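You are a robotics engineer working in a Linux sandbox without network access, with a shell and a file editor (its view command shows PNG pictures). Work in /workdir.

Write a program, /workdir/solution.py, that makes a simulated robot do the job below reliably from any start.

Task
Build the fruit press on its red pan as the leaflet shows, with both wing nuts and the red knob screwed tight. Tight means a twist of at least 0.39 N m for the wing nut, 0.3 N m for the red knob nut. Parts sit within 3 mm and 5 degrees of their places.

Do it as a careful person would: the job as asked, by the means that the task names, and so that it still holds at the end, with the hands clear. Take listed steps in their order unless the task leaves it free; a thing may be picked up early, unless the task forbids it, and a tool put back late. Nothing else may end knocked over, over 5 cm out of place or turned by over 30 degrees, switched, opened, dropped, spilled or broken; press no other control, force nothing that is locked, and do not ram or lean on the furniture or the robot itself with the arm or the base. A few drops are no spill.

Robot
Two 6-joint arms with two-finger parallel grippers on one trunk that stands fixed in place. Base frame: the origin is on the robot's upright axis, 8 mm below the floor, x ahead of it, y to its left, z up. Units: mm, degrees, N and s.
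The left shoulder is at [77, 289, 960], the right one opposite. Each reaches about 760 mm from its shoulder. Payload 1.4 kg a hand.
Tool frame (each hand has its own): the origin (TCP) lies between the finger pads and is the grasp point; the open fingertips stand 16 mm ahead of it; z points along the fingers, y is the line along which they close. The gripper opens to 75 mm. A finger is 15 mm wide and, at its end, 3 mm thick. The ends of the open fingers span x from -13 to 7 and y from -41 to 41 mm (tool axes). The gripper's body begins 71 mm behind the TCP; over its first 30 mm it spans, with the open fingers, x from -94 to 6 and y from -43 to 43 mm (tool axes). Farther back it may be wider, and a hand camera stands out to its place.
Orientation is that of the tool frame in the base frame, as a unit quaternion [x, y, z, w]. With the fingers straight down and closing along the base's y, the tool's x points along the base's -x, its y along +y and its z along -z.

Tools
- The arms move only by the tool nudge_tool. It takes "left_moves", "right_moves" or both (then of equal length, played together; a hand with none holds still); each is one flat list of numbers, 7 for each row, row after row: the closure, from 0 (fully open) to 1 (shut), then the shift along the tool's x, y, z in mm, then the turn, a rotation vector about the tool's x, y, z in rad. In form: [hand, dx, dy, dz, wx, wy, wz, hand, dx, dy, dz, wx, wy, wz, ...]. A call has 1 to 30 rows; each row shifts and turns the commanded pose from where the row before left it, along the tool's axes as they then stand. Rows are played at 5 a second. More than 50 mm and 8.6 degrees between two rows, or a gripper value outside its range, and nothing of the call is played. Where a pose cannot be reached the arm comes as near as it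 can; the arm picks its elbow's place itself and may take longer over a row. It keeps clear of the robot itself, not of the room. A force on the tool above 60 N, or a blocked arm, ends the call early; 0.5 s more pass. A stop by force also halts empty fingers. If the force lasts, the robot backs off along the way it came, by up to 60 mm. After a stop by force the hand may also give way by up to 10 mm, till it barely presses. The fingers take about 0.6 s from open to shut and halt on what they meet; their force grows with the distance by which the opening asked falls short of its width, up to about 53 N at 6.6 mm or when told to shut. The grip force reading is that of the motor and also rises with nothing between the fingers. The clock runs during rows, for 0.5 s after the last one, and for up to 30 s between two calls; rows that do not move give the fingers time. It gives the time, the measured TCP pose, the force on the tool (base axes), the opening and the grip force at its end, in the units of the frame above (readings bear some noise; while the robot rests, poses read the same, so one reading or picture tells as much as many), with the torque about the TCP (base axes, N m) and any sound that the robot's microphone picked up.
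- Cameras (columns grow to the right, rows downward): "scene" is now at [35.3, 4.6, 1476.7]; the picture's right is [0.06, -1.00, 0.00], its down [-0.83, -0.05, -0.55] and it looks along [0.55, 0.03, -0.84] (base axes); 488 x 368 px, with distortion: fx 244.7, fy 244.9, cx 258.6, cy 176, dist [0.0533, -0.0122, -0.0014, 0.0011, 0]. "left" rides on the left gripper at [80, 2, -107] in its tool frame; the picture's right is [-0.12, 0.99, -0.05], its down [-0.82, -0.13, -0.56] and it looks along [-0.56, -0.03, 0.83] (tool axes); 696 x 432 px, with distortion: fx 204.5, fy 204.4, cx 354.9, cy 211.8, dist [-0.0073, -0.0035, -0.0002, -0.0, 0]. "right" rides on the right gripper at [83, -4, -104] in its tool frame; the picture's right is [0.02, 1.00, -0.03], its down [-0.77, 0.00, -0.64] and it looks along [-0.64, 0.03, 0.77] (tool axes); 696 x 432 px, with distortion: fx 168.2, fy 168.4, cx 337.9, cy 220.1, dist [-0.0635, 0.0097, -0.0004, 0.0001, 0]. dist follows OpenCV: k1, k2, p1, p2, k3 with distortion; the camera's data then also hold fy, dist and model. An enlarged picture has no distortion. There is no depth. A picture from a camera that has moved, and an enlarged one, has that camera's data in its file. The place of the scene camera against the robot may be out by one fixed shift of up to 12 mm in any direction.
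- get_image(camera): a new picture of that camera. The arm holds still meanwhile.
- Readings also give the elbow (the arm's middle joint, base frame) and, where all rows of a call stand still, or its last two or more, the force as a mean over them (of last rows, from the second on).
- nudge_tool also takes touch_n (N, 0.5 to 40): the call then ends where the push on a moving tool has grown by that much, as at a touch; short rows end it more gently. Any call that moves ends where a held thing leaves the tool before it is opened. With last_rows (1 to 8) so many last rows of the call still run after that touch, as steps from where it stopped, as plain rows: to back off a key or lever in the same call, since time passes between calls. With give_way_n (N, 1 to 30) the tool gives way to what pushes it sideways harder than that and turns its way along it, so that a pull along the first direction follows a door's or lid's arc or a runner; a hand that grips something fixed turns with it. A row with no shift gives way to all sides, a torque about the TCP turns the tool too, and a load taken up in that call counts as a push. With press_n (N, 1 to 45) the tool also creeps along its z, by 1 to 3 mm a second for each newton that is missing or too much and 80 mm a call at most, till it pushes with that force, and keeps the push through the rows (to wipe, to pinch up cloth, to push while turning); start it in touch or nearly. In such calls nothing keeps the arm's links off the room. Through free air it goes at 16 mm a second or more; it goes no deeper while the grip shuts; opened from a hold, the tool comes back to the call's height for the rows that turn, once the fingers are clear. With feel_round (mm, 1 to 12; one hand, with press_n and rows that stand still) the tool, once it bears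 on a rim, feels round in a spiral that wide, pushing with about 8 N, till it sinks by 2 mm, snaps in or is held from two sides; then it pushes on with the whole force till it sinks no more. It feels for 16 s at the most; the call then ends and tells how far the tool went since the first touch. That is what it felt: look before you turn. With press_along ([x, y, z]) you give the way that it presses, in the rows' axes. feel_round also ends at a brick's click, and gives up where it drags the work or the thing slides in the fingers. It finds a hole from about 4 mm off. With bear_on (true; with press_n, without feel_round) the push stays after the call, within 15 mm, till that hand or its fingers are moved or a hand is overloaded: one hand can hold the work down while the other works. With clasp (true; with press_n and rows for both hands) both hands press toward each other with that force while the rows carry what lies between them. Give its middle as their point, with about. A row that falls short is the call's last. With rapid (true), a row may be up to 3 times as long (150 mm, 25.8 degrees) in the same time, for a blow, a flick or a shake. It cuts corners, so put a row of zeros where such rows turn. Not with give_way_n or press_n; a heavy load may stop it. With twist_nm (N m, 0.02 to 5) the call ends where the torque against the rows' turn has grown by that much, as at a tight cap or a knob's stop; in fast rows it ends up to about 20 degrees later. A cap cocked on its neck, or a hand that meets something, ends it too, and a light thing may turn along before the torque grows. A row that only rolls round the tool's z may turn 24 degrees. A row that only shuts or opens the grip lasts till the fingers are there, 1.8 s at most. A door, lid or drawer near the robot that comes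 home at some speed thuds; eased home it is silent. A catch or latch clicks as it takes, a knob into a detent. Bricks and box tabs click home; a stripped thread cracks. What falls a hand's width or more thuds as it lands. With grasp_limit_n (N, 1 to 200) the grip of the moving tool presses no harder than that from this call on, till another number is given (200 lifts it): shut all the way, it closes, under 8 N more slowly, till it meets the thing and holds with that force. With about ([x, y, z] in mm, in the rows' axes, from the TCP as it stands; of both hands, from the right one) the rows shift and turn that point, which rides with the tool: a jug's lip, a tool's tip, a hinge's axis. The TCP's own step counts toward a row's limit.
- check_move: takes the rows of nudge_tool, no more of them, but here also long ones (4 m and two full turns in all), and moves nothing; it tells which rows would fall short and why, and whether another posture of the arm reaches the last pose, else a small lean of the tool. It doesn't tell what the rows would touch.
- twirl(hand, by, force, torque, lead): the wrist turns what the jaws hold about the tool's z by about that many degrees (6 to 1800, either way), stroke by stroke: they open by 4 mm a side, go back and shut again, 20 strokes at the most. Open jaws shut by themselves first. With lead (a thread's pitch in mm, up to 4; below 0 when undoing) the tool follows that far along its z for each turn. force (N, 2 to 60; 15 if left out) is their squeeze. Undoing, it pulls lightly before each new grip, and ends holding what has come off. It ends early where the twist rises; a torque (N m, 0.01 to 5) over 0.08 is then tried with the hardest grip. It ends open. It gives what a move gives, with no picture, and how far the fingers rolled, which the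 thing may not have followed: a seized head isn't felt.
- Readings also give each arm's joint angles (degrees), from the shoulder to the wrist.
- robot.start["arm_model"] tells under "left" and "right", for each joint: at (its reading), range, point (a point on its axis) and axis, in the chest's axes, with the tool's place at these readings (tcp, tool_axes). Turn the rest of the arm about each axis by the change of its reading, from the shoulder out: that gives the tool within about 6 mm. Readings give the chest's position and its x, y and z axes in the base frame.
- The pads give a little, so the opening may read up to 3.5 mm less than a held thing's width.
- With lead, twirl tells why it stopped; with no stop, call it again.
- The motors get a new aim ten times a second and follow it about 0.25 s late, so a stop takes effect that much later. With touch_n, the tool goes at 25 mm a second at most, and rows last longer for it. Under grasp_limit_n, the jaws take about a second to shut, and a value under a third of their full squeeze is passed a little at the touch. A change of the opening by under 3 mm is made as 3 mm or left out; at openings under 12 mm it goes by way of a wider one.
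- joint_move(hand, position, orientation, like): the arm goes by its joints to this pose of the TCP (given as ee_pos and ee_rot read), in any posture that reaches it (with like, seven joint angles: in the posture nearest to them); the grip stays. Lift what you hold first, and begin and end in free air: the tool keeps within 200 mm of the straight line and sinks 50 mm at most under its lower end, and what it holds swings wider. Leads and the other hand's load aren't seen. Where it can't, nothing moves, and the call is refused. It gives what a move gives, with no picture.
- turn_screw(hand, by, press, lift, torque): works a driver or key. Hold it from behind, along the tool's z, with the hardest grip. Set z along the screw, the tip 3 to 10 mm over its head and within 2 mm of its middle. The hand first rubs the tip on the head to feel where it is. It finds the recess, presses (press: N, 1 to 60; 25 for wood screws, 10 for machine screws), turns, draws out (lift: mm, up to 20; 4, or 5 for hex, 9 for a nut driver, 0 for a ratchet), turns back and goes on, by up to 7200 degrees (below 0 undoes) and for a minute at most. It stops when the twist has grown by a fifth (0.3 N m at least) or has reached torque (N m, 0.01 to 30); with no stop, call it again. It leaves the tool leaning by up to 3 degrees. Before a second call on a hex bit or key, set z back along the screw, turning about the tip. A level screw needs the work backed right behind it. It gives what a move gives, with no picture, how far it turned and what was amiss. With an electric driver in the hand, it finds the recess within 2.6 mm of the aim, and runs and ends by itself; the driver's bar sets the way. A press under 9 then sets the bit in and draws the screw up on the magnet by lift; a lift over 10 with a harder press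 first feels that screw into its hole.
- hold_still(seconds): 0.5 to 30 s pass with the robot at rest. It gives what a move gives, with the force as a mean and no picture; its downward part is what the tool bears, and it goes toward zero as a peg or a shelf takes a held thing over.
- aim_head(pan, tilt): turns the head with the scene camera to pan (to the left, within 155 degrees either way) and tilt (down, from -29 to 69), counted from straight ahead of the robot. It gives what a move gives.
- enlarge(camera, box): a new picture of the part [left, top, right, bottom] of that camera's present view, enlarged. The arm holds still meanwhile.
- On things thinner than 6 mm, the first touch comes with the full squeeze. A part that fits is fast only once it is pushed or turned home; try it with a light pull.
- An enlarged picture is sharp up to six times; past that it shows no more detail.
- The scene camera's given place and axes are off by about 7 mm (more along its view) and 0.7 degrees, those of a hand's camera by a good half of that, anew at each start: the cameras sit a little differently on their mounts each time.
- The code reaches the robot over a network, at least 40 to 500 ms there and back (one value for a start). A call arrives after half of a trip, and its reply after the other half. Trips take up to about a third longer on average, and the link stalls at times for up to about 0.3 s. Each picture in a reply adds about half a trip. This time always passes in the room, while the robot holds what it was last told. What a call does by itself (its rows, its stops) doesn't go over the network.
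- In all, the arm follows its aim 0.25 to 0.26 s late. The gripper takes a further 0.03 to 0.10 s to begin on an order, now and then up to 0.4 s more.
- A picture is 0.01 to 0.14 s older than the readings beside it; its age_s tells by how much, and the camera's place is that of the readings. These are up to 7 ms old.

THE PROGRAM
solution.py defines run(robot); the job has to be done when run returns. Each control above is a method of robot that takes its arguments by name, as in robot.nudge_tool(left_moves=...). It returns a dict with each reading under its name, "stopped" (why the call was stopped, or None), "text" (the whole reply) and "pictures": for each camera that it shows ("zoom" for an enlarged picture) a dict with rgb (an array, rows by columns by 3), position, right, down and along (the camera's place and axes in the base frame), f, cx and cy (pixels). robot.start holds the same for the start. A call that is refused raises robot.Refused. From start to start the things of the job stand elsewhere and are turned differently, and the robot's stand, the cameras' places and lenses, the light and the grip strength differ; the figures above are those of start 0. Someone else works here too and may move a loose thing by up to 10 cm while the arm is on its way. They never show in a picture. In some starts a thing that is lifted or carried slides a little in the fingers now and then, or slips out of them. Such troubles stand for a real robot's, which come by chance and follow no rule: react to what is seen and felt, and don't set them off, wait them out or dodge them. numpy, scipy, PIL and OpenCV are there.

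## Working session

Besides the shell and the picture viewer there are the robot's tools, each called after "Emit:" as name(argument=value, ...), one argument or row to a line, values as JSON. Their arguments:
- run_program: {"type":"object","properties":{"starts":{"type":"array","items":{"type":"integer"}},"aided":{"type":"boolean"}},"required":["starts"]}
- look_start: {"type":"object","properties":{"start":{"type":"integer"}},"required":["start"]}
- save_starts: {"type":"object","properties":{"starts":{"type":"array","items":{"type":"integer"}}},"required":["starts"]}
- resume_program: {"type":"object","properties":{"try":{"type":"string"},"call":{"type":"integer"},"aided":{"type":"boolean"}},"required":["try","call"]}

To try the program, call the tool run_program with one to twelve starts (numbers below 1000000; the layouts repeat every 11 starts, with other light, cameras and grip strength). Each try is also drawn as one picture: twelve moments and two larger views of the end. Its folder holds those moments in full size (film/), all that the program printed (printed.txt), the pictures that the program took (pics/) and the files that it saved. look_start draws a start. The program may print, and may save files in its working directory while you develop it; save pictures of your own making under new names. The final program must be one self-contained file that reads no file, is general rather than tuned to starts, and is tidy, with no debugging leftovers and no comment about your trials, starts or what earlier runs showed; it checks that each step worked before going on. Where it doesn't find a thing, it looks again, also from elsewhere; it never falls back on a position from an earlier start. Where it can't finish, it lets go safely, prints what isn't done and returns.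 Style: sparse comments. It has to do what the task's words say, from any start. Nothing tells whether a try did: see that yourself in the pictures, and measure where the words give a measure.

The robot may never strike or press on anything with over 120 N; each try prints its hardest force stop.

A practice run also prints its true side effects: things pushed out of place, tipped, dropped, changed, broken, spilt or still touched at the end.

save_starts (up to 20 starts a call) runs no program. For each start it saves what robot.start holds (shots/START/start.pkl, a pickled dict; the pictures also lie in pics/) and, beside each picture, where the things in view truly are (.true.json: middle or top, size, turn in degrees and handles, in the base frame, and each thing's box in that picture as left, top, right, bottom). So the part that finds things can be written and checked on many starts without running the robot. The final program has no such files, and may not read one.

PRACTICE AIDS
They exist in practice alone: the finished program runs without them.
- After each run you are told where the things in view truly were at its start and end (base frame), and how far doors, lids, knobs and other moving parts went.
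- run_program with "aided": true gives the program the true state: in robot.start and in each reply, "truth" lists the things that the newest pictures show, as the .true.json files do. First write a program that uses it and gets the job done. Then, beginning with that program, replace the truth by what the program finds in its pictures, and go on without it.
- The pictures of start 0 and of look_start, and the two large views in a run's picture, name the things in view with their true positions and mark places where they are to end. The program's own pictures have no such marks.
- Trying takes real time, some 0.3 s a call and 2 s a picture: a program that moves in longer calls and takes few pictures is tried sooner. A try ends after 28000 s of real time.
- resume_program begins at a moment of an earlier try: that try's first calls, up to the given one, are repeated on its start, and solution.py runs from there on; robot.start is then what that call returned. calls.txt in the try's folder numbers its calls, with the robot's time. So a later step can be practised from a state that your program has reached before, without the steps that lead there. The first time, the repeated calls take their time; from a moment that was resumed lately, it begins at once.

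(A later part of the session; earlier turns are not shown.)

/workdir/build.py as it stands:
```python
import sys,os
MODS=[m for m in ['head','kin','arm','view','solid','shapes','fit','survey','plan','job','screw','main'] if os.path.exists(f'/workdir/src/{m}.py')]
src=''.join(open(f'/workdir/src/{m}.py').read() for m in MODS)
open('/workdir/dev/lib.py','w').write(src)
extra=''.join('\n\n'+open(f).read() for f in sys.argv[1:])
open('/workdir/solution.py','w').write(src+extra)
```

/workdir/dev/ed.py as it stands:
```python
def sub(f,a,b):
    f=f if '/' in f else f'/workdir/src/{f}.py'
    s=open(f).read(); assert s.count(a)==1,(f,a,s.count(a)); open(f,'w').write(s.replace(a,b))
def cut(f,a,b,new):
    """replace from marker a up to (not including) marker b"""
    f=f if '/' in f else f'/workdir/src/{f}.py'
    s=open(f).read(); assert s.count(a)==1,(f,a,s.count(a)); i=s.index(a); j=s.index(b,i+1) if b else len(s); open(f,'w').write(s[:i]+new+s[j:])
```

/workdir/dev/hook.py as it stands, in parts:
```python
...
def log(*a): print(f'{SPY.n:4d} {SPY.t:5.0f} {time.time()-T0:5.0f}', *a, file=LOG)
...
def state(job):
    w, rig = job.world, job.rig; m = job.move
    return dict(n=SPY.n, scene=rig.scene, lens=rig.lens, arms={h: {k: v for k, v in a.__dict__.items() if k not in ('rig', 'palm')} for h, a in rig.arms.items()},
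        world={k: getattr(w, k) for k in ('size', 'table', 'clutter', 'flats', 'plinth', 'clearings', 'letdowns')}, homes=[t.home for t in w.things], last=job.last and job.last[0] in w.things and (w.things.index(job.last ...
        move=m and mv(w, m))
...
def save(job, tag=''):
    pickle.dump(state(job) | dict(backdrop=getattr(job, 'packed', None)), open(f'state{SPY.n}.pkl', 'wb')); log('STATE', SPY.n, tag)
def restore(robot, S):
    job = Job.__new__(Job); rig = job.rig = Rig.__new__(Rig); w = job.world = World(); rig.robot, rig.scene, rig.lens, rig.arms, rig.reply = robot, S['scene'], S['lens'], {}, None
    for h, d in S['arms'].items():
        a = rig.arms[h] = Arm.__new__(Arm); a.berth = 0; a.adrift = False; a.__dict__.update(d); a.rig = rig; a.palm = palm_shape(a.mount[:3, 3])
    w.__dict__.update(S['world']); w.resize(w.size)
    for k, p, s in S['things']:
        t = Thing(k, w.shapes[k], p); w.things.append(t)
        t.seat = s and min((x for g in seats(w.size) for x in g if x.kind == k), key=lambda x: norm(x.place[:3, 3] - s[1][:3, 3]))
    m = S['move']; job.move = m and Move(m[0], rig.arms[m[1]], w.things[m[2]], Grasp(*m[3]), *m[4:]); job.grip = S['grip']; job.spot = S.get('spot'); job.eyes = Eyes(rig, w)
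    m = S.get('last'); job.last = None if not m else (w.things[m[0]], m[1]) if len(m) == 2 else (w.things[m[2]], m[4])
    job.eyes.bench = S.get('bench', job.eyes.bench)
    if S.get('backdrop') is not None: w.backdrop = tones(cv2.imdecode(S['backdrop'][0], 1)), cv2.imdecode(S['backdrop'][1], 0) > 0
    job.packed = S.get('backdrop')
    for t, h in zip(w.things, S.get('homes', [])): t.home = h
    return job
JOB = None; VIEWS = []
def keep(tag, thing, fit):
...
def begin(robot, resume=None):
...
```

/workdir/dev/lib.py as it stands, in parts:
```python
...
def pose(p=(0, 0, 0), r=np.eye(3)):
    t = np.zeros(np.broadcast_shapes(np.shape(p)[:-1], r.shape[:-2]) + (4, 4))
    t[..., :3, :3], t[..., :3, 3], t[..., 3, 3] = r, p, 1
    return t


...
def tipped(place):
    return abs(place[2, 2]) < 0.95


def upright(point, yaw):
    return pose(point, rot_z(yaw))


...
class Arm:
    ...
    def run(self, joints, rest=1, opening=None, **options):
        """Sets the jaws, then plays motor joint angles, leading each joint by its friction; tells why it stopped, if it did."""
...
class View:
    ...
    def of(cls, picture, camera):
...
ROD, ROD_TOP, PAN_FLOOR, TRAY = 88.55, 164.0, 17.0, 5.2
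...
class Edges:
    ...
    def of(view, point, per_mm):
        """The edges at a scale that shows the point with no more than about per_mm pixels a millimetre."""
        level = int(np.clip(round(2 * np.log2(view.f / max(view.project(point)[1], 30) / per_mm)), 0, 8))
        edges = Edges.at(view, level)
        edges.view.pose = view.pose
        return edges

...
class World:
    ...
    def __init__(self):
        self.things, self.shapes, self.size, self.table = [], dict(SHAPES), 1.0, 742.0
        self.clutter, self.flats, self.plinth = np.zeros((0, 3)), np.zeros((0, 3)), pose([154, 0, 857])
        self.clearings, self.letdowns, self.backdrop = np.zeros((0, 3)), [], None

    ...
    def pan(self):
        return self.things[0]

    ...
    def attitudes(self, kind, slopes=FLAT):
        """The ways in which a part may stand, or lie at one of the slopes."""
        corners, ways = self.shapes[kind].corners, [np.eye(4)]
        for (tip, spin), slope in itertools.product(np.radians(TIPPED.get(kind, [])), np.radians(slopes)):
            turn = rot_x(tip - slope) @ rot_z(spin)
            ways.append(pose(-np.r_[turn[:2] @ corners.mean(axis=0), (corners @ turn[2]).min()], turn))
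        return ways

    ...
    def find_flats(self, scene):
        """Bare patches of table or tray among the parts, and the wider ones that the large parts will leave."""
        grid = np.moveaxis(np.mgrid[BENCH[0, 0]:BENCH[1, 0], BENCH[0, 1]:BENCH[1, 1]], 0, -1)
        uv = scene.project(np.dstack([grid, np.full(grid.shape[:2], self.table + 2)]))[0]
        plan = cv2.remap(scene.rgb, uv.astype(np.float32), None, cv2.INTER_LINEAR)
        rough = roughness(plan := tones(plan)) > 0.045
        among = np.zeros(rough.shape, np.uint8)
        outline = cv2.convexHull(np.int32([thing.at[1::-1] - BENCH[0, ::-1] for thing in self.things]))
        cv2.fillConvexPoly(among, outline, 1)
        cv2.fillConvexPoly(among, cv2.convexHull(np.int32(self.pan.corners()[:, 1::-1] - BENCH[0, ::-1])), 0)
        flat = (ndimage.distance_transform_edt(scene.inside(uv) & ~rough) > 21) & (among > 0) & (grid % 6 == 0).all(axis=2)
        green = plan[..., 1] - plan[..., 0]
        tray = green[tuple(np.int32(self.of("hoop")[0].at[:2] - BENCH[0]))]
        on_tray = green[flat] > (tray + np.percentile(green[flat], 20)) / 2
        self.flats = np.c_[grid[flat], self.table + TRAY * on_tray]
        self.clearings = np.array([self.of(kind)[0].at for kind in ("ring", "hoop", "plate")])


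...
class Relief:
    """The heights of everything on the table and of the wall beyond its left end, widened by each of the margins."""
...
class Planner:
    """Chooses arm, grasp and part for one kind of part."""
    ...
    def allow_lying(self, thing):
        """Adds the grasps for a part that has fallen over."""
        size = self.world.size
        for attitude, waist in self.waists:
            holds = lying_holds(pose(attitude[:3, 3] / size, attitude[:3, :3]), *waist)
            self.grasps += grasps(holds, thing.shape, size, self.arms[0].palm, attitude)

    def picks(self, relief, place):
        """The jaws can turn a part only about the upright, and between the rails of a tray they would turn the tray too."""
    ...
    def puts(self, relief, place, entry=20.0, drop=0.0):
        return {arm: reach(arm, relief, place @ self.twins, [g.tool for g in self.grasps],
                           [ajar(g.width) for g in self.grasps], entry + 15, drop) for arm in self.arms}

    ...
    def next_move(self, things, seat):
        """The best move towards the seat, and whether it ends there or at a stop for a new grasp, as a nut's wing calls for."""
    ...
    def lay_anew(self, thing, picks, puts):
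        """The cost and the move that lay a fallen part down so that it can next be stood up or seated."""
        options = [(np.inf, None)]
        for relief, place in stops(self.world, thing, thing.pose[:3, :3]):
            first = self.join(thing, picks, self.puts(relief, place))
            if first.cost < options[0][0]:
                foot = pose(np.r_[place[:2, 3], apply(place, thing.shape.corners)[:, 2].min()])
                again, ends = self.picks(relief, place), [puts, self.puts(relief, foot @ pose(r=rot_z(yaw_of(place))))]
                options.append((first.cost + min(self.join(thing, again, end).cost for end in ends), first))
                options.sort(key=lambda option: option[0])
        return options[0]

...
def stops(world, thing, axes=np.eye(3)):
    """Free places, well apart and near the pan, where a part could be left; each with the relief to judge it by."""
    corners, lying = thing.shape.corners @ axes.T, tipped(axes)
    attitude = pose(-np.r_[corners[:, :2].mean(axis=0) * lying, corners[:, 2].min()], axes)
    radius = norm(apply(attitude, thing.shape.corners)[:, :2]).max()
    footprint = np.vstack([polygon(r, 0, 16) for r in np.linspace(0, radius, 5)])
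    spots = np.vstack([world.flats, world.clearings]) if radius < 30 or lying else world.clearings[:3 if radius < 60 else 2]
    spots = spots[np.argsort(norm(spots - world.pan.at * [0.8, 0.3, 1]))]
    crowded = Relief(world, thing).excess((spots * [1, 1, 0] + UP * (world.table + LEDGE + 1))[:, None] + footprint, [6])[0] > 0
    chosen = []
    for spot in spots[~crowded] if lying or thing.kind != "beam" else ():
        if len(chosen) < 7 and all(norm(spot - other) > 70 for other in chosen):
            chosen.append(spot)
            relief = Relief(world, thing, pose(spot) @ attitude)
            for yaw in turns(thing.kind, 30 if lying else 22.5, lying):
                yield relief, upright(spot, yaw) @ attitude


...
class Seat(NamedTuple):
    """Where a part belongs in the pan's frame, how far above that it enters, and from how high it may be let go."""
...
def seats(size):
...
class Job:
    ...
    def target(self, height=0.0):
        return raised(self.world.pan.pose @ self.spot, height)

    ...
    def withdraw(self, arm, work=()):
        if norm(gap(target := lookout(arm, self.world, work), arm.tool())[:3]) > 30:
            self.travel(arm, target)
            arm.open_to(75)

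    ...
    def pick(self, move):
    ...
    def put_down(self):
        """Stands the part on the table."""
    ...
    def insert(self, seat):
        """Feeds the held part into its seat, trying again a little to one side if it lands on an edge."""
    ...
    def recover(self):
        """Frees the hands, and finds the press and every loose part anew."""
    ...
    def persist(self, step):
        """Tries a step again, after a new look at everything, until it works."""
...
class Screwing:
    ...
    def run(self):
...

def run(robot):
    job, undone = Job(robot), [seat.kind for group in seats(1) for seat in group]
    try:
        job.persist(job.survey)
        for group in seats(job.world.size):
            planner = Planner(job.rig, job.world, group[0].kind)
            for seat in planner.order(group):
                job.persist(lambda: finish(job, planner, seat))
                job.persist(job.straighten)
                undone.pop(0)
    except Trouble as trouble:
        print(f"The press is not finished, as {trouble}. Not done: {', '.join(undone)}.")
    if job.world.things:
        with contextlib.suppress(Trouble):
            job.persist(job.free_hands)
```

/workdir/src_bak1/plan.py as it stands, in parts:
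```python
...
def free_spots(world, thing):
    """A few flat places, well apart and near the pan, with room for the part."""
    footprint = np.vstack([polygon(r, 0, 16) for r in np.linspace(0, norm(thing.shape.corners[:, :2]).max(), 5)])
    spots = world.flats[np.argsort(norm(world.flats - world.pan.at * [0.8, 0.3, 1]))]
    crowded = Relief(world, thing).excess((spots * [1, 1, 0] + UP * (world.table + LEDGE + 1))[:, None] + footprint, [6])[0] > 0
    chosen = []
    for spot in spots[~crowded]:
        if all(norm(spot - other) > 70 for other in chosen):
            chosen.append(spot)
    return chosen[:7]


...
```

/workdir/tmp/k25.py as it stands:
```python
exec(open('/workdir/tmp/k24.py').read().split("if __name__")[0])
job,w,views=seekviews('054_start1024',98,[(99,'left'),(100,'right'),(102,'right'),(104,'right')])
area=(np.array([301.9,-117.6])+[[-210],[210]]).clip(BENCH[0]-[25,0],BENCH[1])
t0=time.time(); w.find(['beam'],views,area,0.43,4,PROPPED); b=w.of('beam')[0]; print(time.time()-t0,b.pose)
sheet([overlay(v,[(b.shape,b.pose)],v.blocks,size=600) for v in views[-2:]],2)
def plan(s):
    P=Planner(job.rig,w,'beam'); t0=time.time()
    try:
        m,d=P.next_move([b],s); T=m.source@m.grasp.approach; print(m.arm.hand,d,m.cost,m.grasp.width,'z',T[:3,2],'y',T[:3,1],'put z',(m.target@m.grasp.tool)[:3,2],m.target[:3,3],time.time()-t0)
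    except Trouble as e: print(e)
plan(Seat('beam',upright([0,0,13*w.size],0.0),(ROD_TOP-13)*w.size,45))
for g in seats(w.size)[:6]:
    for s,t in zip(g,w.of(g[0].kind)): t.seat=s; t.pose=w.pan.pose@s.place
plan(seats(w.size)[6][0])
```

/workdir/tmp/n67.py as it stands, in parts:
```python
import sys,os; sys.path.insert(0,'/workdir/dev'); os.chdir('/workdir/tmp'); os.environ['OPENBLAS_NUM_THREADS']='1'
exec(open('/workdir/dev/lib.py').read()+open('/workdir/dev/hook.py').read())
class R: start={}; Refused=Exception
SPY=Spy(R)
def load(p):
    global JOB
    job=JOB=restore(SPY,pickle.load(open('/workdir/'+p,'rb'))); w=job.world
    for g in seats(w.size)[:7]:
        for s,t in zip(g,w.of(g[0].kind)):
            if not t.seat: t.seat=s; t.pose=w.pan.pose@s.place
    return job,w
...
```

View /workdir/tmp/a.png

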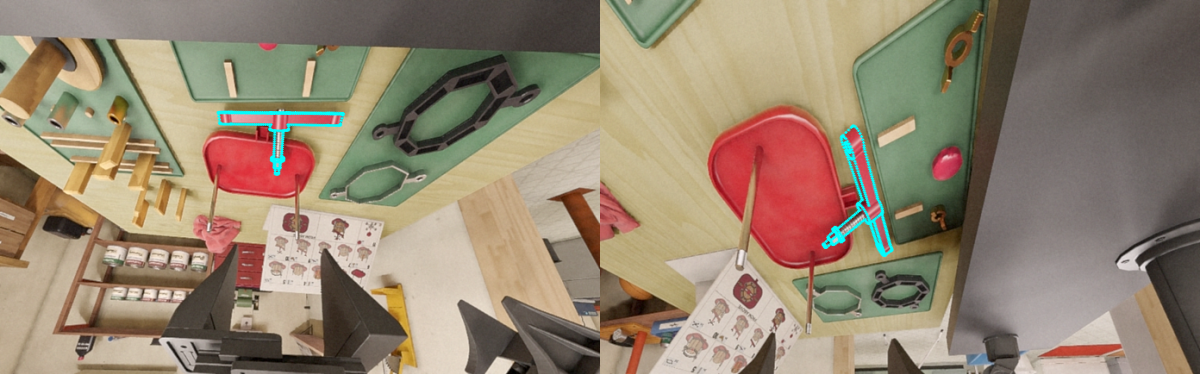

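```bash
cd /workdir && python3 - <<'E'
import sys; sys.path.insert(0,'dev')
from ed import *
sub('plan','''        options = [(np.inf, None)]
        for relief, place in stops(self.world, thing, thing.pose[:3, :3]):''','''        options = [(np.inf, None)]
        flat = max(self.world.attitudes(thing.kind)[1:], key=lambda way: ((way @ self.twins)[:, 2, :3] @ thing.pose[2, :3]).max(),
                   default=thing.pose)
        for relief, place in stops(self.world, thing, flat[:3, :3]):''')
sub('plan','''    corners, lying = thing.shape.corners @ axes.T, tipped(axes)
''','''    corners, lying = thing.shape.corners @ axes.T, tipped(axes)
    if thing.kind == "beam" and not lying:
        yield Relief(world, thing, world.cradle), world.cradle
        return
''')
sub('plan','''    for spot in spots[~crowded] if lying or thing.kind != "beam" else ():''','''    for spot in spots[~crowded]:''')
sub('survey','''        self.clearings, self.letdowns, self.backdrop = np.zeros((0, 3)), [], None''','''        self.clearings, self.cradle, self.letdowns, self.backdrop = np.zeros((0, 3)), None, [], None''')
sub('survey','''for kind in ("ring", "hoop", "plate")])''','''for kind in ("ring", "hoop", "plate")])
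        self.cradle = self.of("beam")[0].pose''')
sub('dev/hook.py',"'clearings', 'letdowns')}","'clearings', 'letdowns', 'cradle')}")
sub('dev/hook.py',"    for t, h in zip(w.things, S.get('homes', [])): t.home = h\n","    for t, h in zip(w.things, S.get('homes', [])): t.home = h\n    if w.cradle is None and w.of('beam'): w.cradle = w.of('beam')[0].home\n")
E
python3 build.py; sed -i "s|^area=|w.cradle=restore(None,pickle.load(open('/workdir/runs/054_start1024/state64.pkl','rb'))).cradle\narea=|" tmp/k25.py
cat >> tmp/k25.py <<'E'
for yaw in range(0,360,45):
    b.pose=upright([392,91,w.table+TRAY],np.radians(yaw))@w.attitudes('beam')[1]; print(yaw,end=' '); plan(seats(w.size)[6][0])
E
python3 tmp/k25.py
```

```text
Traceback (most recent call last):
  File "/workdir/tmp/k25.py", line 3, in <module>
    w.cradle=restore(None,pickle.load(open('/workdir/runs/054_start1024/state64.pkl','rb'))).cradle
             ^^^^^^^^^^^^^^^^^^^^^^^^^^^^^^^^^^^^^^^^^^^^^^^^^^^^^^^^^^^^^^^^^^^^^^^^^^^^^^^^^^^^^^
AttributeError: 'Job' object has no attribute 'cradle'
```

```bash
cd /workdir && sed -i "s|'rb'))).cradle|'rb'))).world.cradle|" tmp/k25.py; python3 tmp/k25.py
```

```text
47.430708169937134 [[  -0.    -0.5    0.9  264.8]
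 [   1.    -0.     0.  -113.2]
 [  -0.     0.9    0.5  764. ]
 [   0.     0.     0.     1. ]]
left True 9.101256272063072 11.381049975223014 z [ 0.5  0.  -0.9] y [-0.  1. -0.] put z [ 1.  -0.1  0. ] [ 386.1 -153.4  782.1] 1.053938627243042
left False 6.199291585354227 14.898829058473765 z [ 0.4  0.  -0.9] y [ 0. -1.  0.] put z [-0.1 -0.1 -1. ] [389.5  87.9 774.4] 1.5738427639007568
0 left True 2.0304515444823186 14.898829058473765 z [-0.   0.1 -1. ] y [1. 0. 0.] put z [ 1.  -0.1 -0. ] [ 386.1 -153.4  905.6] 0.9837632179260254
45 left True 2.0304515444823186 14.898829058473765 z [-0.1  0.1 -1. ] y [0.7 0.7 0. ] put z [ 1.  -0.1 -0. ] [ 386.1 -153.4  905.6] 0.9968583583831787
90 left True 2.0304515444823186 14.898829058473765 z [-0.1 -0.  -1. ] y [-0.  1.  0.] put z [ 1.  -0.1 -0. ] [ 386.1 -153.4  905.6] 0.9840779304504395
135 left True 2.0304515444823186 14.898829058473765 z [-0.1 -0.1 -1. ] y [-0.7  0.7  0. ] put z [ 1.  -0.1 -0. ] [ 386.1 -153.4  905.6] 0.9668252468109131
180 left True 3.837310309155713 11.381049975223014 z [ 0.  -0.5 -0.9] y [-1.  0. -0.] put z [ 0.9 -0.1 -0.4] [ 386.1 -153.4  905.6] 0.9964840412139893
225 right True 8.400110703727991 14.898829058473765 z [ 0.2 -0.1 -1. ] y [-0.5 -0.9  0. ] put z [ 1.  -0.1 -0.2] [ 386.1 -153.4  905.6] 1.0693376064300537
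270 right True 9.69986137534486 14.898829058473765 z [ 0.2 -0.1 -1. ] y [-0.3 -1.   0. ] put z [ 1.  -0.1 -0.2] [ 386.1 -153.4  905.6] 1.0697767734527588
315 left True 2.0304515444823186 14.898829058473765 z [ 0.1  0.1 -1. ] y [ 0.7 -0.7  0. ] put z [ 1.  -0.1 -0. ] [ 386.1 -153.4  905.6] 0.9946980476379395
```

```bash
cd /workdir && python3 - <<'E'
import sys; sys.path.insert(0,'dev')
from ed import *
s='''def run(robot):
    job=begin(robot); w=job.world
    try:
        job.recover()
        B=Planner(job.rig,w,'beam'); s=Seat('beam',upright([0,0,13*w.size],0.0),(ROD_TOP-13)*w.size,45); t=w.of('beam')[0]
        B.allow_lying(t); m=B.lay_anew(t,B.picks(Relief(w,t,t.pose),t.pose),B.puts(Relief(w),w.pan.pose@s.place,s.entry,s.drop))[1]
        job.pick(m); job.put_down(); print('laid',t.at)
        def beam():
            m,d=B.next_move(w.of('beam'),s); job.pick(m)
            if not d: job.put_down(); return beam()
            job.insert(s); m.thing.pose=job.target(); m.thing.seat=s; job.last=None; job.withdraw(m.arm)
        job.persist(beam); save(job,'beam')
        print('DONE')
    except Exception as e:
        log(traceback.format_exc()); print('FAILED',repr(e)); save(job)
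'''
open('tmp/t22.py','w').write(s)
E
python3 build.py dev/hook.py tmp/t22.py
```

```text
(no output)
```

Emit:
resume_program(
  try="054_start1024",
  call=77,
  aided=true,
)

```text
start 1024: the program ran to its end; ended at 245 s after 27 calls; force stops 0; side effects: none; picture: runs/055_start1024/film.png
truly, at the start (base frame, mm): press pan middle [388.0, -153.0, 843.0], turned -96.0 degrees; foot ring middle [273.0, 156.0, 763.0], turned 109.0 degrees; oak stave middle [315.0, -414.0, 802.0], turned 111.0 degrees; oak stave middle [347.0, -454.0, 802.0], turned 88.0 degrees; oak stave middle [375.0, -408.0, 802.0], turned -84.0 degrees; oak stave middle [473.0, -420.0, 797.0], turned 176.0 degrees; oak stave middle [505.0, -385.0, 797.0], turned -22.0 degrees; oak stave middle [489.0, -494.0, 797.0], turned -38.0 degrees; oak stave middle [561.0, -546.0, 797.0], turned 179.0 degrees; oak stave middle [399.0, -573.0, 802.0], turned 88.0 degrees; long sleeve middle [268.0, -537.0, 785.0], turned -71.0 degrees; short sleeve middle [273.0, -384.0, 776.0], turned 15.0 degrees; long sleeve middle [270.0, -469.0, 785.0], turned -151.0 degrees; short sleeve middle [283.0, -568.0, 776.0], turned -139.0 degrees; top hoop middle [433.0, 137.0, 763.0], turned -67.0 degrees; press plate middle [207.0, -412.0, 818.0], turned 163.0 degrees
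truly, at the end (base frame, mm): press pan middle [388.0, -153.0, 843.0], turned -96.0 degrees; foot ring middle [273.0, 156.0, 763.0], turned 109.0 degrees; oak stave middle [315.0, -414.0, 802.0], turned 111.0 degrees; oak stave middle [347.0, -454.0, 802.0], turned 88.0 degrees; oak stave middle [375.0, -408.0, 802.0], turned -84.0 degrees; oak stave middle [473.0, -420.0, 797.0], turned 176.0 degrees; oak stave middle [505.0, -385.0, 797.0], turned -22.0 degrees; oak stave middle [489.0, -494.0, 797.0], turned -38.0 degrees; oak stave middle [561.0, -546.0, 797.0], turned 179.0 degrees; oak stave middle [399.0, -573.0, 802.0], turned 88.0 degrees; long sleeve middle [268.0, -537.0, 785.0], turned -71.0 degrees; short sleeve middle [273.0, -384.0, 776.0], turned 15.0 degrees; long sleeve middle [270.0, -469.0, 785.0], turned -151.0 degrees; short sleeve middle [283.0, -568.0, 776.0], turned -139.0 degrees; top hoop middle [433.0, 137.0, 763.0], turned -67.0 degrees; press plate middle [207.0, -412.0, 818.0], turned 163.0 degrees
state 77 0.0004752336166101434
FAILED AttributeError("'NoneType' object has no attribute 'arm'")
```

```bash
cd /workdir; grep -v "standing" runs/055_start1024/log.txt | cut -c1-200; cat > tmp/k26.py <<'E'
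exec(open('/workdir/tmp/n67.py').read().split("if __name__")[0])
job=JOB=restore(SPY,pickle.load(open('/workdir/runs/055_start1024/state104.pkl','rb'))); w=job.world
B=Planner(job.rig,w,'beam'); t=w.of('beam')[0]; print(t.pose); B.allow_lying(t)
print(len(list(stops(w,t,w.attitudes('beam')[1][:3,:3]))))
E
python3 tmp/k26.py
```

```text
  77     0   104 STATE 77 to recover
  98   186   126     anchor q0.61 s2.6 [ 0.8 -0.  -0.7][ 0.  -0.   0.1]
  98   186   129   SEEK [[ 301.9 -117.6  888.9]]
 104   244   250   FOUND beam [ 264.9 -112.8  764.2] up 0.48 least 0.43 q0.52 s4.8
 104   244   250 STATE 104 recovered
 104   244   251 Traceback (most recent call last):
  File "solution.py", line 2824, in run
    job.pick(m); job.put_down(); print('laid',t.at)
    ~~~~~~~~^^^
  File "solution.py", line 2705, in new
    r = old(s, *a, **k); fn(s, r, *a); return r
  File "solution.py", line 2233, in pick
    arm, thing, grasp = move.arm, move.thing, move.grasp
                        ^^^^^^^^
AttributeError: 'NoneType' object has no attribute 'arm'

 104   244   251 STATE 104 
[[  -0.    -0.5    0.9  264.9]
 [   1.    -0.     0.  -112.8]
 [  -0.     0.9    0.5  764.2]
 [   0.     0.     0.     1. ]]
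0
```

```bash
cd /workdir && tail -2 runs/055_start1024/calls.txt; cat > tmp/t22.py <<'E'
def run(robot):
    job=begin(robot); w=job.world
    try:
        if job.move or job.last: job.recover()
        B=Planner(job.rig,w,'beam'); s=Seat('beam',upright([0,0,13*w.size],0.0),(ROD_TOP-13)*w.size,45); t=w.of('beam')[0]
        def beam():
            m,d=B.next_move(w.of('beam'),s); job.pick(m)
            if not d: job.put_down(); return beam()
            job.insert(s); m.thing.pose=job.target(); m.thing.seat=s; job.last=None; job.withdraw(m.arm)
        job.persist(beam); save(job,'beam')
        print('DONE')
    except Exception as e:
        log(traceback.format_exc()); print('FAILED',repr(e)); save(job)
E
python3 build.py dev/hook.py tmp/t22.py
```

```text
103 244.0 s nudge_tool
104 244.4 s enlarge
```

Emit:
resume_program(
  try="054_start1024",
  call=77,
  aided=true,
)

```text
start 1024: the program ran to its end; ended at 335 s after 58 calls; force stops 0; side effects: none; picture: runs/056_start1024/film.png
truly, at the start (base frame, mm): press pan middle [388.0, -153.0, 843.0], turned -96.0 degrees; foot ring middle [273.0, 156.0, 763.0], turned 109.0 degrees; oak stave middle [315.0, -414.0, 802.0], turned 111.0 degrees; oak stave middle [347.0, -454.0, 802.0], turned 88.0 degrees; oak stave middle [375.0, -408.0, 802.0], turned -84.0 degrees; oak stave middle [473.0, -420.0, 797.0], turned 176.0 degrees; oak stave middle [505.0, -385.0, 797.0], turned -22.0 degrees; oak stave middle [489.0, -494.0, 797.0], turned -38.0 degrees; oak stave middle [561.0, -546.0, 797.0], turned 179.0 degrees; oak stave middle [399.0, -573.0, 802.0], turned 88.0 degrees; long sleeve middle [268.0, -537.0, 785.0], turned -71.0 degrees; short sleeve middle [273.0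, -384.0, 776.0], turned 15.0 degrees; long sleeve middle [270.0, -469.0, 785.0], turned -151.0 degrees; short sleeve middle [283.0, -568.0, 776.0], turned -139.0 degrees; top hoop middle [433.0, 137.0, 763.0], turned -67.0 degrees; press plate middle [207.0, -412.0, 818.0], turned 163.0 degrees
truly, at the end (base frame, mm): press pan middle [388.0, -153.0, 843.0], turned -96.0 degrees; foot ring middle [273.0, 156.0, 763.0], turned 109.0 degrees; oak stave middle [315.0, -414.0, 802.0], turned 111.0 degrees; oak stave middle [347.0, -454.0, 802.0], turned 88.0 degrees; oak stave middle [375.0, -408.0, 802.0], turned -84.0 degrees; oak stave middle [473.0, -420.0, 797.0], turned 176.0 degrees; oak stave middle [505.0, -385.0, 797.0], turned -22.0 degrees; oak stave middle [489.0, -494.0, 797.0], turned -38.0 degrees; oak stave middle [561.0, -546.0, 797.0], turned 179.0 degrees; oak stave middle [399.0, -573.0, 802.0], turned 88.0 degrees; long sleeve middle [268.0, -537.0, 785.0], turned -71.0 degrees; short sleeve middle [273.0, -384.0, 776.0], turned 15.0 degrees; long sleeve middle [270.0, -469.0, 785.0], turned -151.0 degrees; short sleeve middle [283.0, -568.0, 776.0], turned -139.0 degrees; top hoop middle [433.0, 137.0, 763.0], turned -67.0 degrees; press plate middle [207.0, -412.0, 818.0], turned 163.0 degrees
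state 77 0.0004752336166101434
DONE
```

```bash
cd /workdir; sed -n '/recovered/,$p' runs/056_start1024/log.txt | cut -c1-170; python3 build.py; awk 'length>130{print FILENAME": "FNR}' solution.py; python3 -m pyflakes solution.py 2>&1 | head; grep -n "open(\|pickle\|truth" solution.py; cp solution.py tmp/sol_057.py; head -16 solution.py
```

```text
 104   241   151 STATE 104 recovered
 104   241   152 MOVE beam [ 264.8 -113.   764.3] left direct cost 9.1 tilt 90 w 11.4 short 29.9
 110   284   177     WATCH [ 0.4 -0.7  2. ] [ 0.3 -0.7  0.3] 0.60/1.7 0.68/0.8 0.75/0.3 0.83/0.4
 112   284   179     standing q0.55 s1.7 [ 0.4 -0.2 -0. ][0.3 0.1 0.2]
 115   293   184     descended [ 0.3 -1.4  1.9][-0.1 -0.2 -0.2] [-0.2  0.8  0.7]
 116   295   186     shut 10.9
 116   295   186     gripped 10.9 [ 0.1 -1.1  1.9] [ 0.  -0.8 -0.2]
 120   299   194     anchor q0.40 s0.7 [ 0.3 -0.1 -0.9][-0.  -0.   0.1]
 120   299   195     in_hand q0.46 s2.3 [ 2.  -0.3  0.1][-0.3 -0.9 -0.4]
 123   299   200     anchor q0.49 s1.2 [ 0.4 -0.2  0.6][0.  0.  0.1]
 123   299   202     in_hand q0.52 s2.3 [ 1.7 -0.3 -0.4][-0.  -0.8 -0.6]
 127   314   213     aimed [-0.4 -2.7 -0.5] [-0.5  0.3 -2. ]
 128   317   216     sink 146.2 [ 0.1 -1.7 -3.3] [ 0.4 -0.7 -3.7] 10.9
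 129   319   218     sink 107.5 [ 0.  -1.4 -3.7] [ 1.4 -1.6 -3.1] 10.9
 130   321   221     sink 68.7 [ 0.1 -1.1 -2.6] [ 0.4  0.9 -2.7] 10.9
 131   324   224     sink 29.9 [-0.6 -1.  -2.8] [-0.3  0.7 -2.1] 10.9
 135   334   232 STATE 135 beam
python3.13: No module named pyflakes
"""Builds the fruit press shown on the leaflet."""
import contextlib
import functools
import itertools
from typing import NamedTuple

import cv2
import numpy as np
from scipy import ndimage, sparse
from scipy.spatial import ConvexHull
from scipy.spatial.distance import cdist
from scipy.spatial.transform import Rotation


UP = np.array([0.0, 0.0, 1.0])
SIDE = {"left": -1.0, "right": 1.0}
```

Emit:
run_program(
  starts=[70,71,72,74,75,76,78],
)

```text
start 70: the program ran to its end; ended at 2141 s after 1064 calls; force stops 0; side effects: none; picture: runs/057_start70/film.png
truly, at the start (base frame, mm): press pan middle [446.0, -61.0, 841.0], turned -89.0 degrees; foot ring middle [283.0, 207.0, 763.0], turned 96.0 degrees; oak stave middle [444.0, -282.0, 802.0], turned 95.0 degrees; oak stave middle [422.0, -335.0, 802.0], turned 99.0 degrees; oak stave middle [454.0, -396.0, 802.0], turned 95.0 degrees; oak stave middle [578.0, -409.0, 797.0], turned -60.0 degrees; oak stave middle [487.0, -403.0, 802.0], turned 117.0 degrees; oak stave middle [482.0, -326.0, 802.0], turned 80.0 degrees; oak stave middle [567.0, -345.0, 797.0], turned -55.0 degrees; oak stave middle [619.0, -358.0, 797.0], turned -83.0 degrees; long sleeve middle [388.0, -261.0, 785.0], turned 15.0 degrees; short sleeve middle [412.0, -396.0, 776.0], turned 53.0 degrees; long sleeve middle [366.0, -304.0, 785.0], turned 15.0 degrees; short sleeve middle [388.0, -450.0, 776.0], turned -96.0 degrees; top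 hoop middle [439.0, 200.0, 763.0], turned 94.0 degrees; press plate middle [294.0, -309.0, 817.0], turned 65.0 degrees
truly, at the end (base frame, mm): press pan middle [445.0, -61.0, 841.0], turned -90.0 degrees; foot ring middle [454.0, -60.0, 775.0], turned 90.0 degrees; oak stave middle [491.0, -97.0, 818.0], turned 46.0 degrees; oak stave middle [491.0, -23.0, 818.0], turned 135.0 degrees; oak stave middle [400.0, -60.0, 818.0], turned -90.0 degrees; oak stave middle [506.0, -60.0, 818.0], turned 91.0 degrees; oak stave middle [415.0, -98.0, 818.0], turned -45.0 degrees; oak stave middle [454.0, -113.0, 818.0], turned 180.0 degrees; oak stave middle [454.0, -7.0, 818.0], turned 1.0 degrees; oak stave middle [416.0, -22.0, 818.0], turned 45.0 degrees; long sleeve middle [454.0, 29.0, 809.0], turned 32.0 degrees; short sleeve middle [453.0, 29.0, 878.0], turned 110.0 degrees; long sleeve middle [454.0, -150.0, 809.0], turned 134.0 degrees; short sleeve middle [453.0, -151.0, 878.0], turned -61.0 degrees; top hoop middle [453.0, -61.0, 848.0], turned 90.0 degrees; press plate middle [452.0, -60.0, 830.0], turned 59.0 degrees
The nut is tight at 0.71 N m.
The nut is tight at 0.69 N m.
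The knob is tight at 0.55 N m.

start 71: the program ran to its end; ended at 2311 s after 1035 calls; force stops 0; side effects: none; picture: runs/057_start71/film.png
truly, at the start (base frame, mm): press pan middle [516.0, -160.0, 826.0], turned 100.0 degrees; foot ring middle [367.0, 173.0, 744.0], turned -131.0 degrees; oak stave middle [451.0, -369.0, 784.0], turned 85.0 degrees; oak stave middle [417.0, -430.0, 784.0], turned 71.0 degrees; oak stave middle [466.0, -475.0, 784.0], turned 73.0 degrees; oak stave middle [649.0, -431.0, 780.0], turned 179.0 degrees; oak stave middle [580.0, -396.0, 780.0], turned 71.0 degrees; oak stave middle [556.0, -573.0, 780.0], turned -53.0 degrees; oak stave middle [594.0, -455.0, 780.0], turned -24.0 degrees; oak stave middle [648.0, -506.0, 780.0], turned 100.0 degrees; long sleeve middle [368.0, -302.0, 762.0], turned 171.0 degrees; short sleeve middle [394.0, -467.0, 758.0], turned -139.0 degrees; long sleeve middle [374.0, -437.0, 767.0], turned -29.0 degrees; short sleeve middle [392.0, -519.0, 758.0], turned 0.0 degrees; top hoop middle [522.0, 160.0, 744.0], turned 87.0 degrees; press plate middle [298.0, -362.0, 801.0], turned 63.0 degrees
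truly, at the end (base frame, mm): press pan middle [516.0, -159.0, 826.0], turned 100.0 degrees; foot ring middle [507.0, -161.0, 757.0], turned -80.0 degrees; oak stave middle [498.0, -108.0, 801.0], turned 10.0 degrees; oak stave middle [516.0, -216.0, 801.0], turned -170.0 degrees; oak stave middle [539.0, -116.0, 801.0], turned 145.0 degrees; oak stave middle [463.0, -130.0, 801.0], turned -125.0 degrees; oak stave middle [562.0, -152.0, 801.0], turned 100.0 degrees; oak stave middle [553.0, -193.0, 801.0], turned 55.0 degrees; oak stave middle [454.0, -171.0, 801.0], turned 100.0 degrees; oak stave middle [476.0, -206.0, 801.0], turned 145.0 degrees; long sleeve middle [491.0, -69.0, 792.0], turned -102.0 degrees; short sleeve middle [524.0, -252.0, 863.0], turned -178.0 degrees; long sleeve middle [523.0, -253.0, 792.0], turned 167.0 degrees; short sleeve middle [492.0, -69.0, 863.0], turned 39.0 degrees; top hoop middle [508.0, -161.0, 832.0], turned 100.0 degrees; press plate middle [507.0, -160.0, 813.0], turned 67.0 degrees
The nut is tight at 0.64 N m.
The nut is tight at 0.67 N m.
The knob is tight at 0.49 N m.

start 72: the program ran to its end; ended at 1589 s after 484 calls; force stops 0; side effects: none; picture: runs/057_start72/film.png
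truly, at the start (base frame, mm): press pan middle [425.0, -86.0, 840.0], turned -73.0 degrees; foot ring middle [263.0, 181.0, 758.0], turned 102.0 degrees; oak stave middle [455.0, -322.0, 799.0], turned 100.0 degrees; oak stave middle [443.0, -365.0, 799.0], turned 108.0 degrees; oak stave middle [423.0, -481.0, 799.0], turned -101.0 degrees; oak stave middle [486.0, -497.0, 799.0], turned 100.0 degrees; oak stave middle [587.0, -330.0, 794.0], turned -129.0 degrees; oak stave middle [639.0, -475.0, 794.0], turned 77.0 degrees; oak stave middle [687.0, -505.0, 794.0], turned -2.0 degrees; oak stave middle [592.0, -382.0, 794.0], turned -15.0 degrees; long sleeve middle [389.0, -352.0, 782.0], turned -137.0 degrees; short sleeve middle [350.0, -280.0, 767.0], turned -17.0 degrees; long sleeve middle [414.0, -377.0, 782.0], turned -14.0 degrees; short sleeve middle [415.0, -529.0, 772.0], turned 76.0 degrees; top hoop middle [413.0, 221.0, 758.0], turned -93.0 degrees; press plate middle [313.0, -362.0, 815.0], turned -52.0 degrees
truly, at the end (base frame, mm): press pan middle [425.0, -86.0, 840.0], turned -73.0 degrees; foot ring middle [305.0, 152.0, 768.0], turned 81.0 degrees; oak stave middle [455.0, -322.0, 799.0], turned 100.0 degrees; oak stave middle [443.0, -365.0, 799.0], turned 108.0 degrees; oak stave middle [423.0, -481.0, 799.0], turned -101.0 degrees; oak stave middle [486.0, -497.0, 799.0], turned 100.0 degrees; oak stave middle [587.0, -330.0, 794.0], turned -129.0 degrees; oak stave middle [639.0, -475.0, 794.0], turned 77.0 degrees; oak stave middle [687.0, -505.0, 794.0], turned -2.0 degrees; oak stave middle [592.0, -382.0, 794.0], turned -15.0 degrees; long sleeve middle [389.0, -352.0, 782.0], turned -137.0 degrees; short sleeve middle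 [350.0, -280.0, 767.0], turned -17.0 degrees; long sleeve middle [414.0, -377.0, 782.0], turned -14.0 degrees; short sleeve middle [415.0, -529.0, 772.0], turned 76.0 degrees; top hoop middle [413.0, 221.0, 758.0], turned -93.0 degrees; press plate middle [313.0, -362.0, 815.0], turned -52.0 degrees
The press is not finished, as no ring is to be found. Not done: ring, stave, stave, stave, stave, stave, stave, stave, stave, long sleeve, long sleeve, hoop, plate, short sleeve, short sleeve, beam, nut, nut, handle, knob.

start 74: the program ran to its end; ended at 2638 s after 1223 calls; force stops 0; side effects: none; picture: runs/057_start74/film.png
truly, at the start (base frame, mm): press pan middle [574.0, 112.0, 842.0], turned -84.0 degrees; foot ring middle [384.0, 374.0, 761.0], turned -95.0 degrees; oak stave middle [515.0, -105.0, 801.0], turned 97.0 degrees; oak stave middle [548.0, -155.0, 801.0], turned 103.0 degrees; oak stave middle [548.0, -215.0, 801.0], turned 86.0 degrees; oak stave middle [644.0, -94.0, 797.0], turned 166.0 degrees; oak stave middle [571.0, -99.0, 801.0], turned 97.0 degrees; oak stave middle [578.0, -157.0, 801.0], turned 97.0 degrees; oak stave middle [674.0, -210.0, 797.0], turned 124.0 degrees; oak stave middle [742.0, -280.0, 797.0], turned 57.0 degrees; long sleeve middle [447.0, -132.0, 784.0], turned 170.0 degrees; short sleeve middle [484.0, -202.0, 775.0], turned 107.0 degrees; long sleeve middle [463.0, -254.0, 784.0], turned -177.0 degrees; short sleeve middle [501.0, -282.0, 775.0], turned 166.0 degrees; top hoop middle [543.0, 405.0, 761.0], turned -112.0 degrees; press plate middle [344.0, -150.0, 818.0], turned -69.0 degrees
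truly, at the end (base frame, mm): press pan middle [574.0, 112.0, 842.0], turned -84.0 degrees; foot ring middle [582.0, 113.0, 774.0], turned -84.0 degrees; oak stave middle [625.0, 78.0, 818.0], turned 51.0 degrees; oak stave middle [577.0, 167.0, 818.0], turned -174.0 degrees; oak stave middle [617.0, 155.0, 818.0], turned 141.0 degrees; oak stave middle [588.0, 59.0, 818.0], turned -174.0 degrees; oak stave middle [637.0, 119.0, 818.0], turned 96.0 degrees; oak stave middle [528.0, 108.0, 818.0], turned 96.0 degrees; oak stave middle [548.0, 71.0, 818.0], turned 141.0 degrees; oak stave middle [540.0, 147.0, 818.0], turned -129.0 degrees; long sleeve middle [573.0, 205.0, 809.0], turned -157.0 degrees; short sleeve middle [592.0, 21.0, 880.0], turned 110.0 degrees; long sleeve middle [592.0, 21.0, 809.0], turned -99.0 degrees; short sleeve middle [573.0, 206.0, 880.0], turned 140.0 degrees; top hoop middle [583.0, 113.0, 849.0], turned -84.0 degrees; press plate middle [580.0, 114.0, 830.0], turned 20.0 degrees
The nut is tight at 0.72 N m.
The nut is tight at 0.69 N m.
The knob is tight at 0.54 N m.

start 75: the program ran to its end; ended at 2359 s after 1052 calls; force stops 0; side effects: none; picture: runs/057_start75/film.png
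truly, at the start (base frame, mm): press pan middle [483.0, 151.0, 839.0], turned -87.0 degrees; foot ring middle [305.0, 425.0, 762.0], turned 98.0 degrees; oak stave middle [508.0, -241.0, 800.0], turned 72.0 degrees; oak stave middle [420.0, -255.0, 800.0], turned 10.0 degrees; oak stave middle [504.0, -174.0, 800.0], turned -66.0 degrees; oak stave middle [482.0, -278.0, 800.0], turned 93.0 degrees; oak stave middle [623.0, -73.0, 795.0], turned -163.0 degrees; oak stave middle [618.0, -262.0, 795.0], turned 84.0 degrees; oak stave middle [721.0, -65.0, 795.0], turned -24.0 degrees; oak stave middle [516.0, -300.0, 800.0], turned -82.0 degrees; long sleeve middle [445.0, -195.0, 784.0], turned -141.0 degrees; short sleeve middle [401.0, -103.0, 775.0], turned 126.0 degrees; long sleeve middle [409.0, -152.0, 784.0], turned 56.0 degrees; short sleeve middle [406.0, -292.0, 775.0], turned 53.0 degrees; top hoop middle [464.0, 441.0, 762.0], turned -49.0 degrees; press plate middle [314.0, -135.0, 815.0], turned -152.0 degrees
truly, at the end (base frame, mm): press pan middle [483.0, 151.0, 839.0], turned -88.0 degrees; foot ring middle [492.0, 151.0, 774.0], turned 92.0 degrees; oak stave middle [530.0, 115.0, 816.0], turned 48.0 degrees; oak stave middle [494.0, 99.0, 816.0], turned 2.0 degrees; oak stave middle [544.0, 153.0, 816.0], turned -88.0 degrees; oak stave middle [457.0, 112.0, 816.0], turned 137.0 degrees; oak stave middle [440.0, 149.0, 816.0], turned -88.0 degrees; oak stave middle [526.0, 189.0, 816.0], turned 137.0 degrees; oak stave middle [489.0, 203.0, 816.0], turned 2.0 degrees; oak stave middle [453.0, 186.0, 816.0], turned 47.0 degrees; long sleeve middle [495.0, 64.0, 807.0], turned -74.0 degrees; short sleeve middle [494.0, 63.0, 875.0], turned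 76.0 degrees; long sleeve middle [488.0, 240.0, 807.0], turned 95.0 degrees; short sleeve middle [488.0, 239.0, 875.0], turned 38.0 degrees; top hoop middle [491.0, 151.0, 845.0], turned -88.0 degrees; press plate middle [490.0, 150.0, 827.0], turned -80.0 degrees
The nut is tight at 0.70 N m.
The nut is tight at 0.97 N m.
The knob is tight at 0.51 N m.

start 76: the program ran to its end; ended at 2289 s after 1167 calls; force stops 0; side effects: none; picture: runs/057_start76/film.png
truly, at the start (base frame, mm): press pan middle [553.0, 130.0, 840.0], turned -95.0 degrees; foot ring middle [361.0, 424.0, 763.0], turned 126.0 degrees; oak stave middle [511.0, -114.0, 801.0], turned 107.0 degrees; oak stave middle [538.0, -163.0, 801.0], turned 89.0 degrees; oak stave middle [556.0, -210.0, 801.0], turned 79.0 degrees; oak stave middle [674.0, -202.0, 796.0], turned -71.0 degrees; oak stave middle [795.0, -175.0, 796.0], turned -165.0 degrees; oak stave middle [695.0, -124.0, 796.0], turned -147.0 degrees; oak stave middle [611.0, -164.0, 801.0], turned 96.0 degrees; oak stave middle [731.0, -282.0, 796.0], turned -68.0 degrees; long sleeve middle [488.0, -264.0, 785.0], turned -58.0 degrees; short sleeve middle [466.0, -115.0, 775.0], turned 72.0 degrees; long sleeve middle [497.0, -78.0, 785.0], turned 161.0 degrees; short sleeve middle [514.0, -210.0, 775.0], turned 54.0 degrees; top hoop middle [522.0, 441.0, 763.0], turned -130.0 degrees; press plate middle [370.0, -118.0, 817.0], turned -118.0 degrees
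truly, at the end (base frame, mm): press pan middle [551.0, 129.0, 840.0], turned -97.0 degrees; foot ring middle [559.0, 128.0, 775.0], turned 83.0 degrees; oak stave middle [592.0, 86.0, 817.0], turned 38.0 degrees; oak stave middle [601.0, 160.0, 817.0], turned 128.0 degrees; oak stave middle [612.0, 122.0, 817.0], turned 82.0 degrees; oak stave middle [518.0, 95.0, 817.0], turned -52.0 degrees; oak stave middle [527.0, 169.0, 817.0], turned -142.0 degrees; oak stave middle [554.0, 76.0, 817.0], turned 173.0 degrees; oak stave middle [566.0, 180.0, 817.0], turned 173.0 degrees; oak stave middle [507.0, 134.0, 817.0], turned -96.0 degrees; long sleeve middle [549.0, 39.0, 808.0], turned -25.0 degrees; short sleeve middle [549.0, 39.0, 876.0], turned 30.0 degrees; long sleeve middle [570.0, 217.0, 808.0], turned 99.0 degrees; short sleeve middle [569.0, 216.0, 876.0], turned 46.0 degrees; top hoop middle [560.0, 128.0, 847.0], turned -97.0 degrees; press plate middle [558.0, 129.0, 829.0], turned -37.0 degrees
The nut is tight at 0.76 N m.
The nut is tight at 0.73 N m.
The knob is tight at 0.49 N m.

start 78: the program ran to its end; ended at 2129 s after 1023 calls; force stops 0; side effects: none; picture: runs/057_start78/film.png
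truly, at the start (base frame, mm): press pan middle [388.0, -153.0, 843.0], turned -96.0 degrees; foot ring middle [273.0, 156.0, 763.0], turned 109.0 degrees; oak stave middle [315.0, -414.0, 802.0], turned 111.0 degrees; oak stave middle [347.0, -454.0, 802.0], turned 88.0 degrees; oak stave middle [375.0, -408.0, 802.0], turned -84.0 degrees; oak stave middle [473.0, -420.0, 797.0], turned 176.0 degrees; oak stave middle [505.0, -385.0, 797.0], turned -22.0 degrees; oak stave middle [489.0, -494.0, 797.0], turned -38.0 degrees; oak stave middle [561.0, -546.0, 797.0], turned 179.0 degrees; oak stave middle [399.0, -572.0, 802.0], turned 88.0 degrees; long sleeve middle [268.0, -537.0, 785.0], turned -71.0 degrees; short sleeve middle [273.0, -384.0, 776.0], turned 15.0 degrees; long sleeve middle [270.0, -469.0, 785.0], turned -151.0 degrees; short sleeve middle [283.0, -568.0, 776.0], turned -139.0 degrees; top hoop middle [433.0, 137.0, 763.0], turned -67.0 degrees; press plate middle [207.0, -411.0, 818.0], turned 163.0 degrees
truly, at the end (base frame, mm): press pan middle [388.0, -153.0, 843.0], turned -96.0 degrees; foot ring middle [397.0, -154.0, 775.0], turned 84.0 degrees; oak stave middle [451.0, -160.0, 819.0], turned -96.0 degrees; oak stave middle [431.0, -196.0, 819.0], turned -141.0 degrees; oak stave middle [355.0, -188.0, 819.0], turned 128.0 degrees; oak stave middle [439.0, -120.0, 819.0], turned 129.0 degrees; oak stave middle [404.0, -100.0, 819.0], turned -6.0 degrees; oak stave middle [343.0, -148.0, 819.0], turned 84.0 degrees; oak stave middle [364.0, -111.0, 819.0], turned -141.0 degrees; oak stave middle [391.0, -208.0, 819.0], turned 174.0 degrees; long sleeve middle [387.0, -245.0, 809.0], turned -103.0 degrees; short sleeve middle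 [407.0, -62.0, 880.0], turned 22.0 degrees; long sleeve middle [407.0, -62.0, 809.0], turned -17.0 degrees; short sleeve middle [387.0, -245.0, 880.0], turned -104.0 degrees; top hoop middle [396.0, -154.0, 850.0], turned -96.0 degrees; press plate middle [396.0, -153.0, 831.0], turned 166.0 degrees
The nut is tight at 0.68 N m.
The nut is tight at 0.75 N m.
The knob is tight at 0.54 N m.
```

```bash
cd /workdir; awk '{print $1,$2,$4}' runs/057_start72/calls.txt | sed -n 60,135p | paste - - - - - | cut -c1-200
```

```text
60 106.5 enlarge	61 141.7 nudge_tool	62 142.8 nudge_tool	63 148.5 nudge_tool	64 149.6 nudge_tool
65 149.8 enlarge	66 150.1 enlarge	67 150.4 enlarge	68 150.7 enlarge	69 151.1 enlarge
70 151.3 enlarge	71 151.7 enlarge	72 152.0 enlarge	73 152.3 enlarge	74 152.6 enlarge
75 152.9 enlarge	76 153.2 enlarge	77 154.4 enlarge	78 154.7 enlarge	79 164.2 nudge_tool
80 165.3 nudge_tool	81 166.8 nudge_tool	82 173.5 nudge_tool	83 174.6 nudge_tool	84 174.8 enlarge
85 175.1 enlarge	86 176.4 enlarge	87 176.7 enlarge	88 179.1 nudge_tool	89 181.0 nudge_tool
90 182.9 nudge_tool	91 184.7 nudge_tool	92 186.4 nudge_tool	93 189.7 nudge_tool	94 195.7 nudge_tool
95 196.6 joint_move	96 198.1 nudge_tool	97 201.0 nudge_tool	98 202.1 nudge_tool	99 202.4 enlarge
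100 202.7 enlarge	101 203.0 enlarge	102 203.3 enlarge	103 203.6 enlarge	104 203.9 enlarge
105 204.2 enlarge	106 204.5 enlarge	107 204.8 enlarge	108 205.1 enlarge	109 205.4 enlarge
110 205.7 enlarge	111 206.7 enlarge	112 207.0 enlarge	113 212.7 enlarge	114 213.0 enlarge
115 223.6 nudge_tool	116 223.8 enlarge	117 236.0 nudge_tool	118 236.2 enlarge	119 251.3 enlarge
120 251.7 enlarge	121 260.0 nudge_tool	122 261.1 nudge_tool	123 266.1 nudge_tool	124 266.4 enlarge
125 274.4 nudge_tool	126 274.6 enlarge	127 278.4 enlarge	128 278.7 enlarge	129 287.7 nudge_tool
130 287.9 enlarge	131 295.4 nudge_tool	132 295.6 enlarge	133 299.1 enlarge	134 299.4 enlarge
135 306.0 nudge_tool				
```

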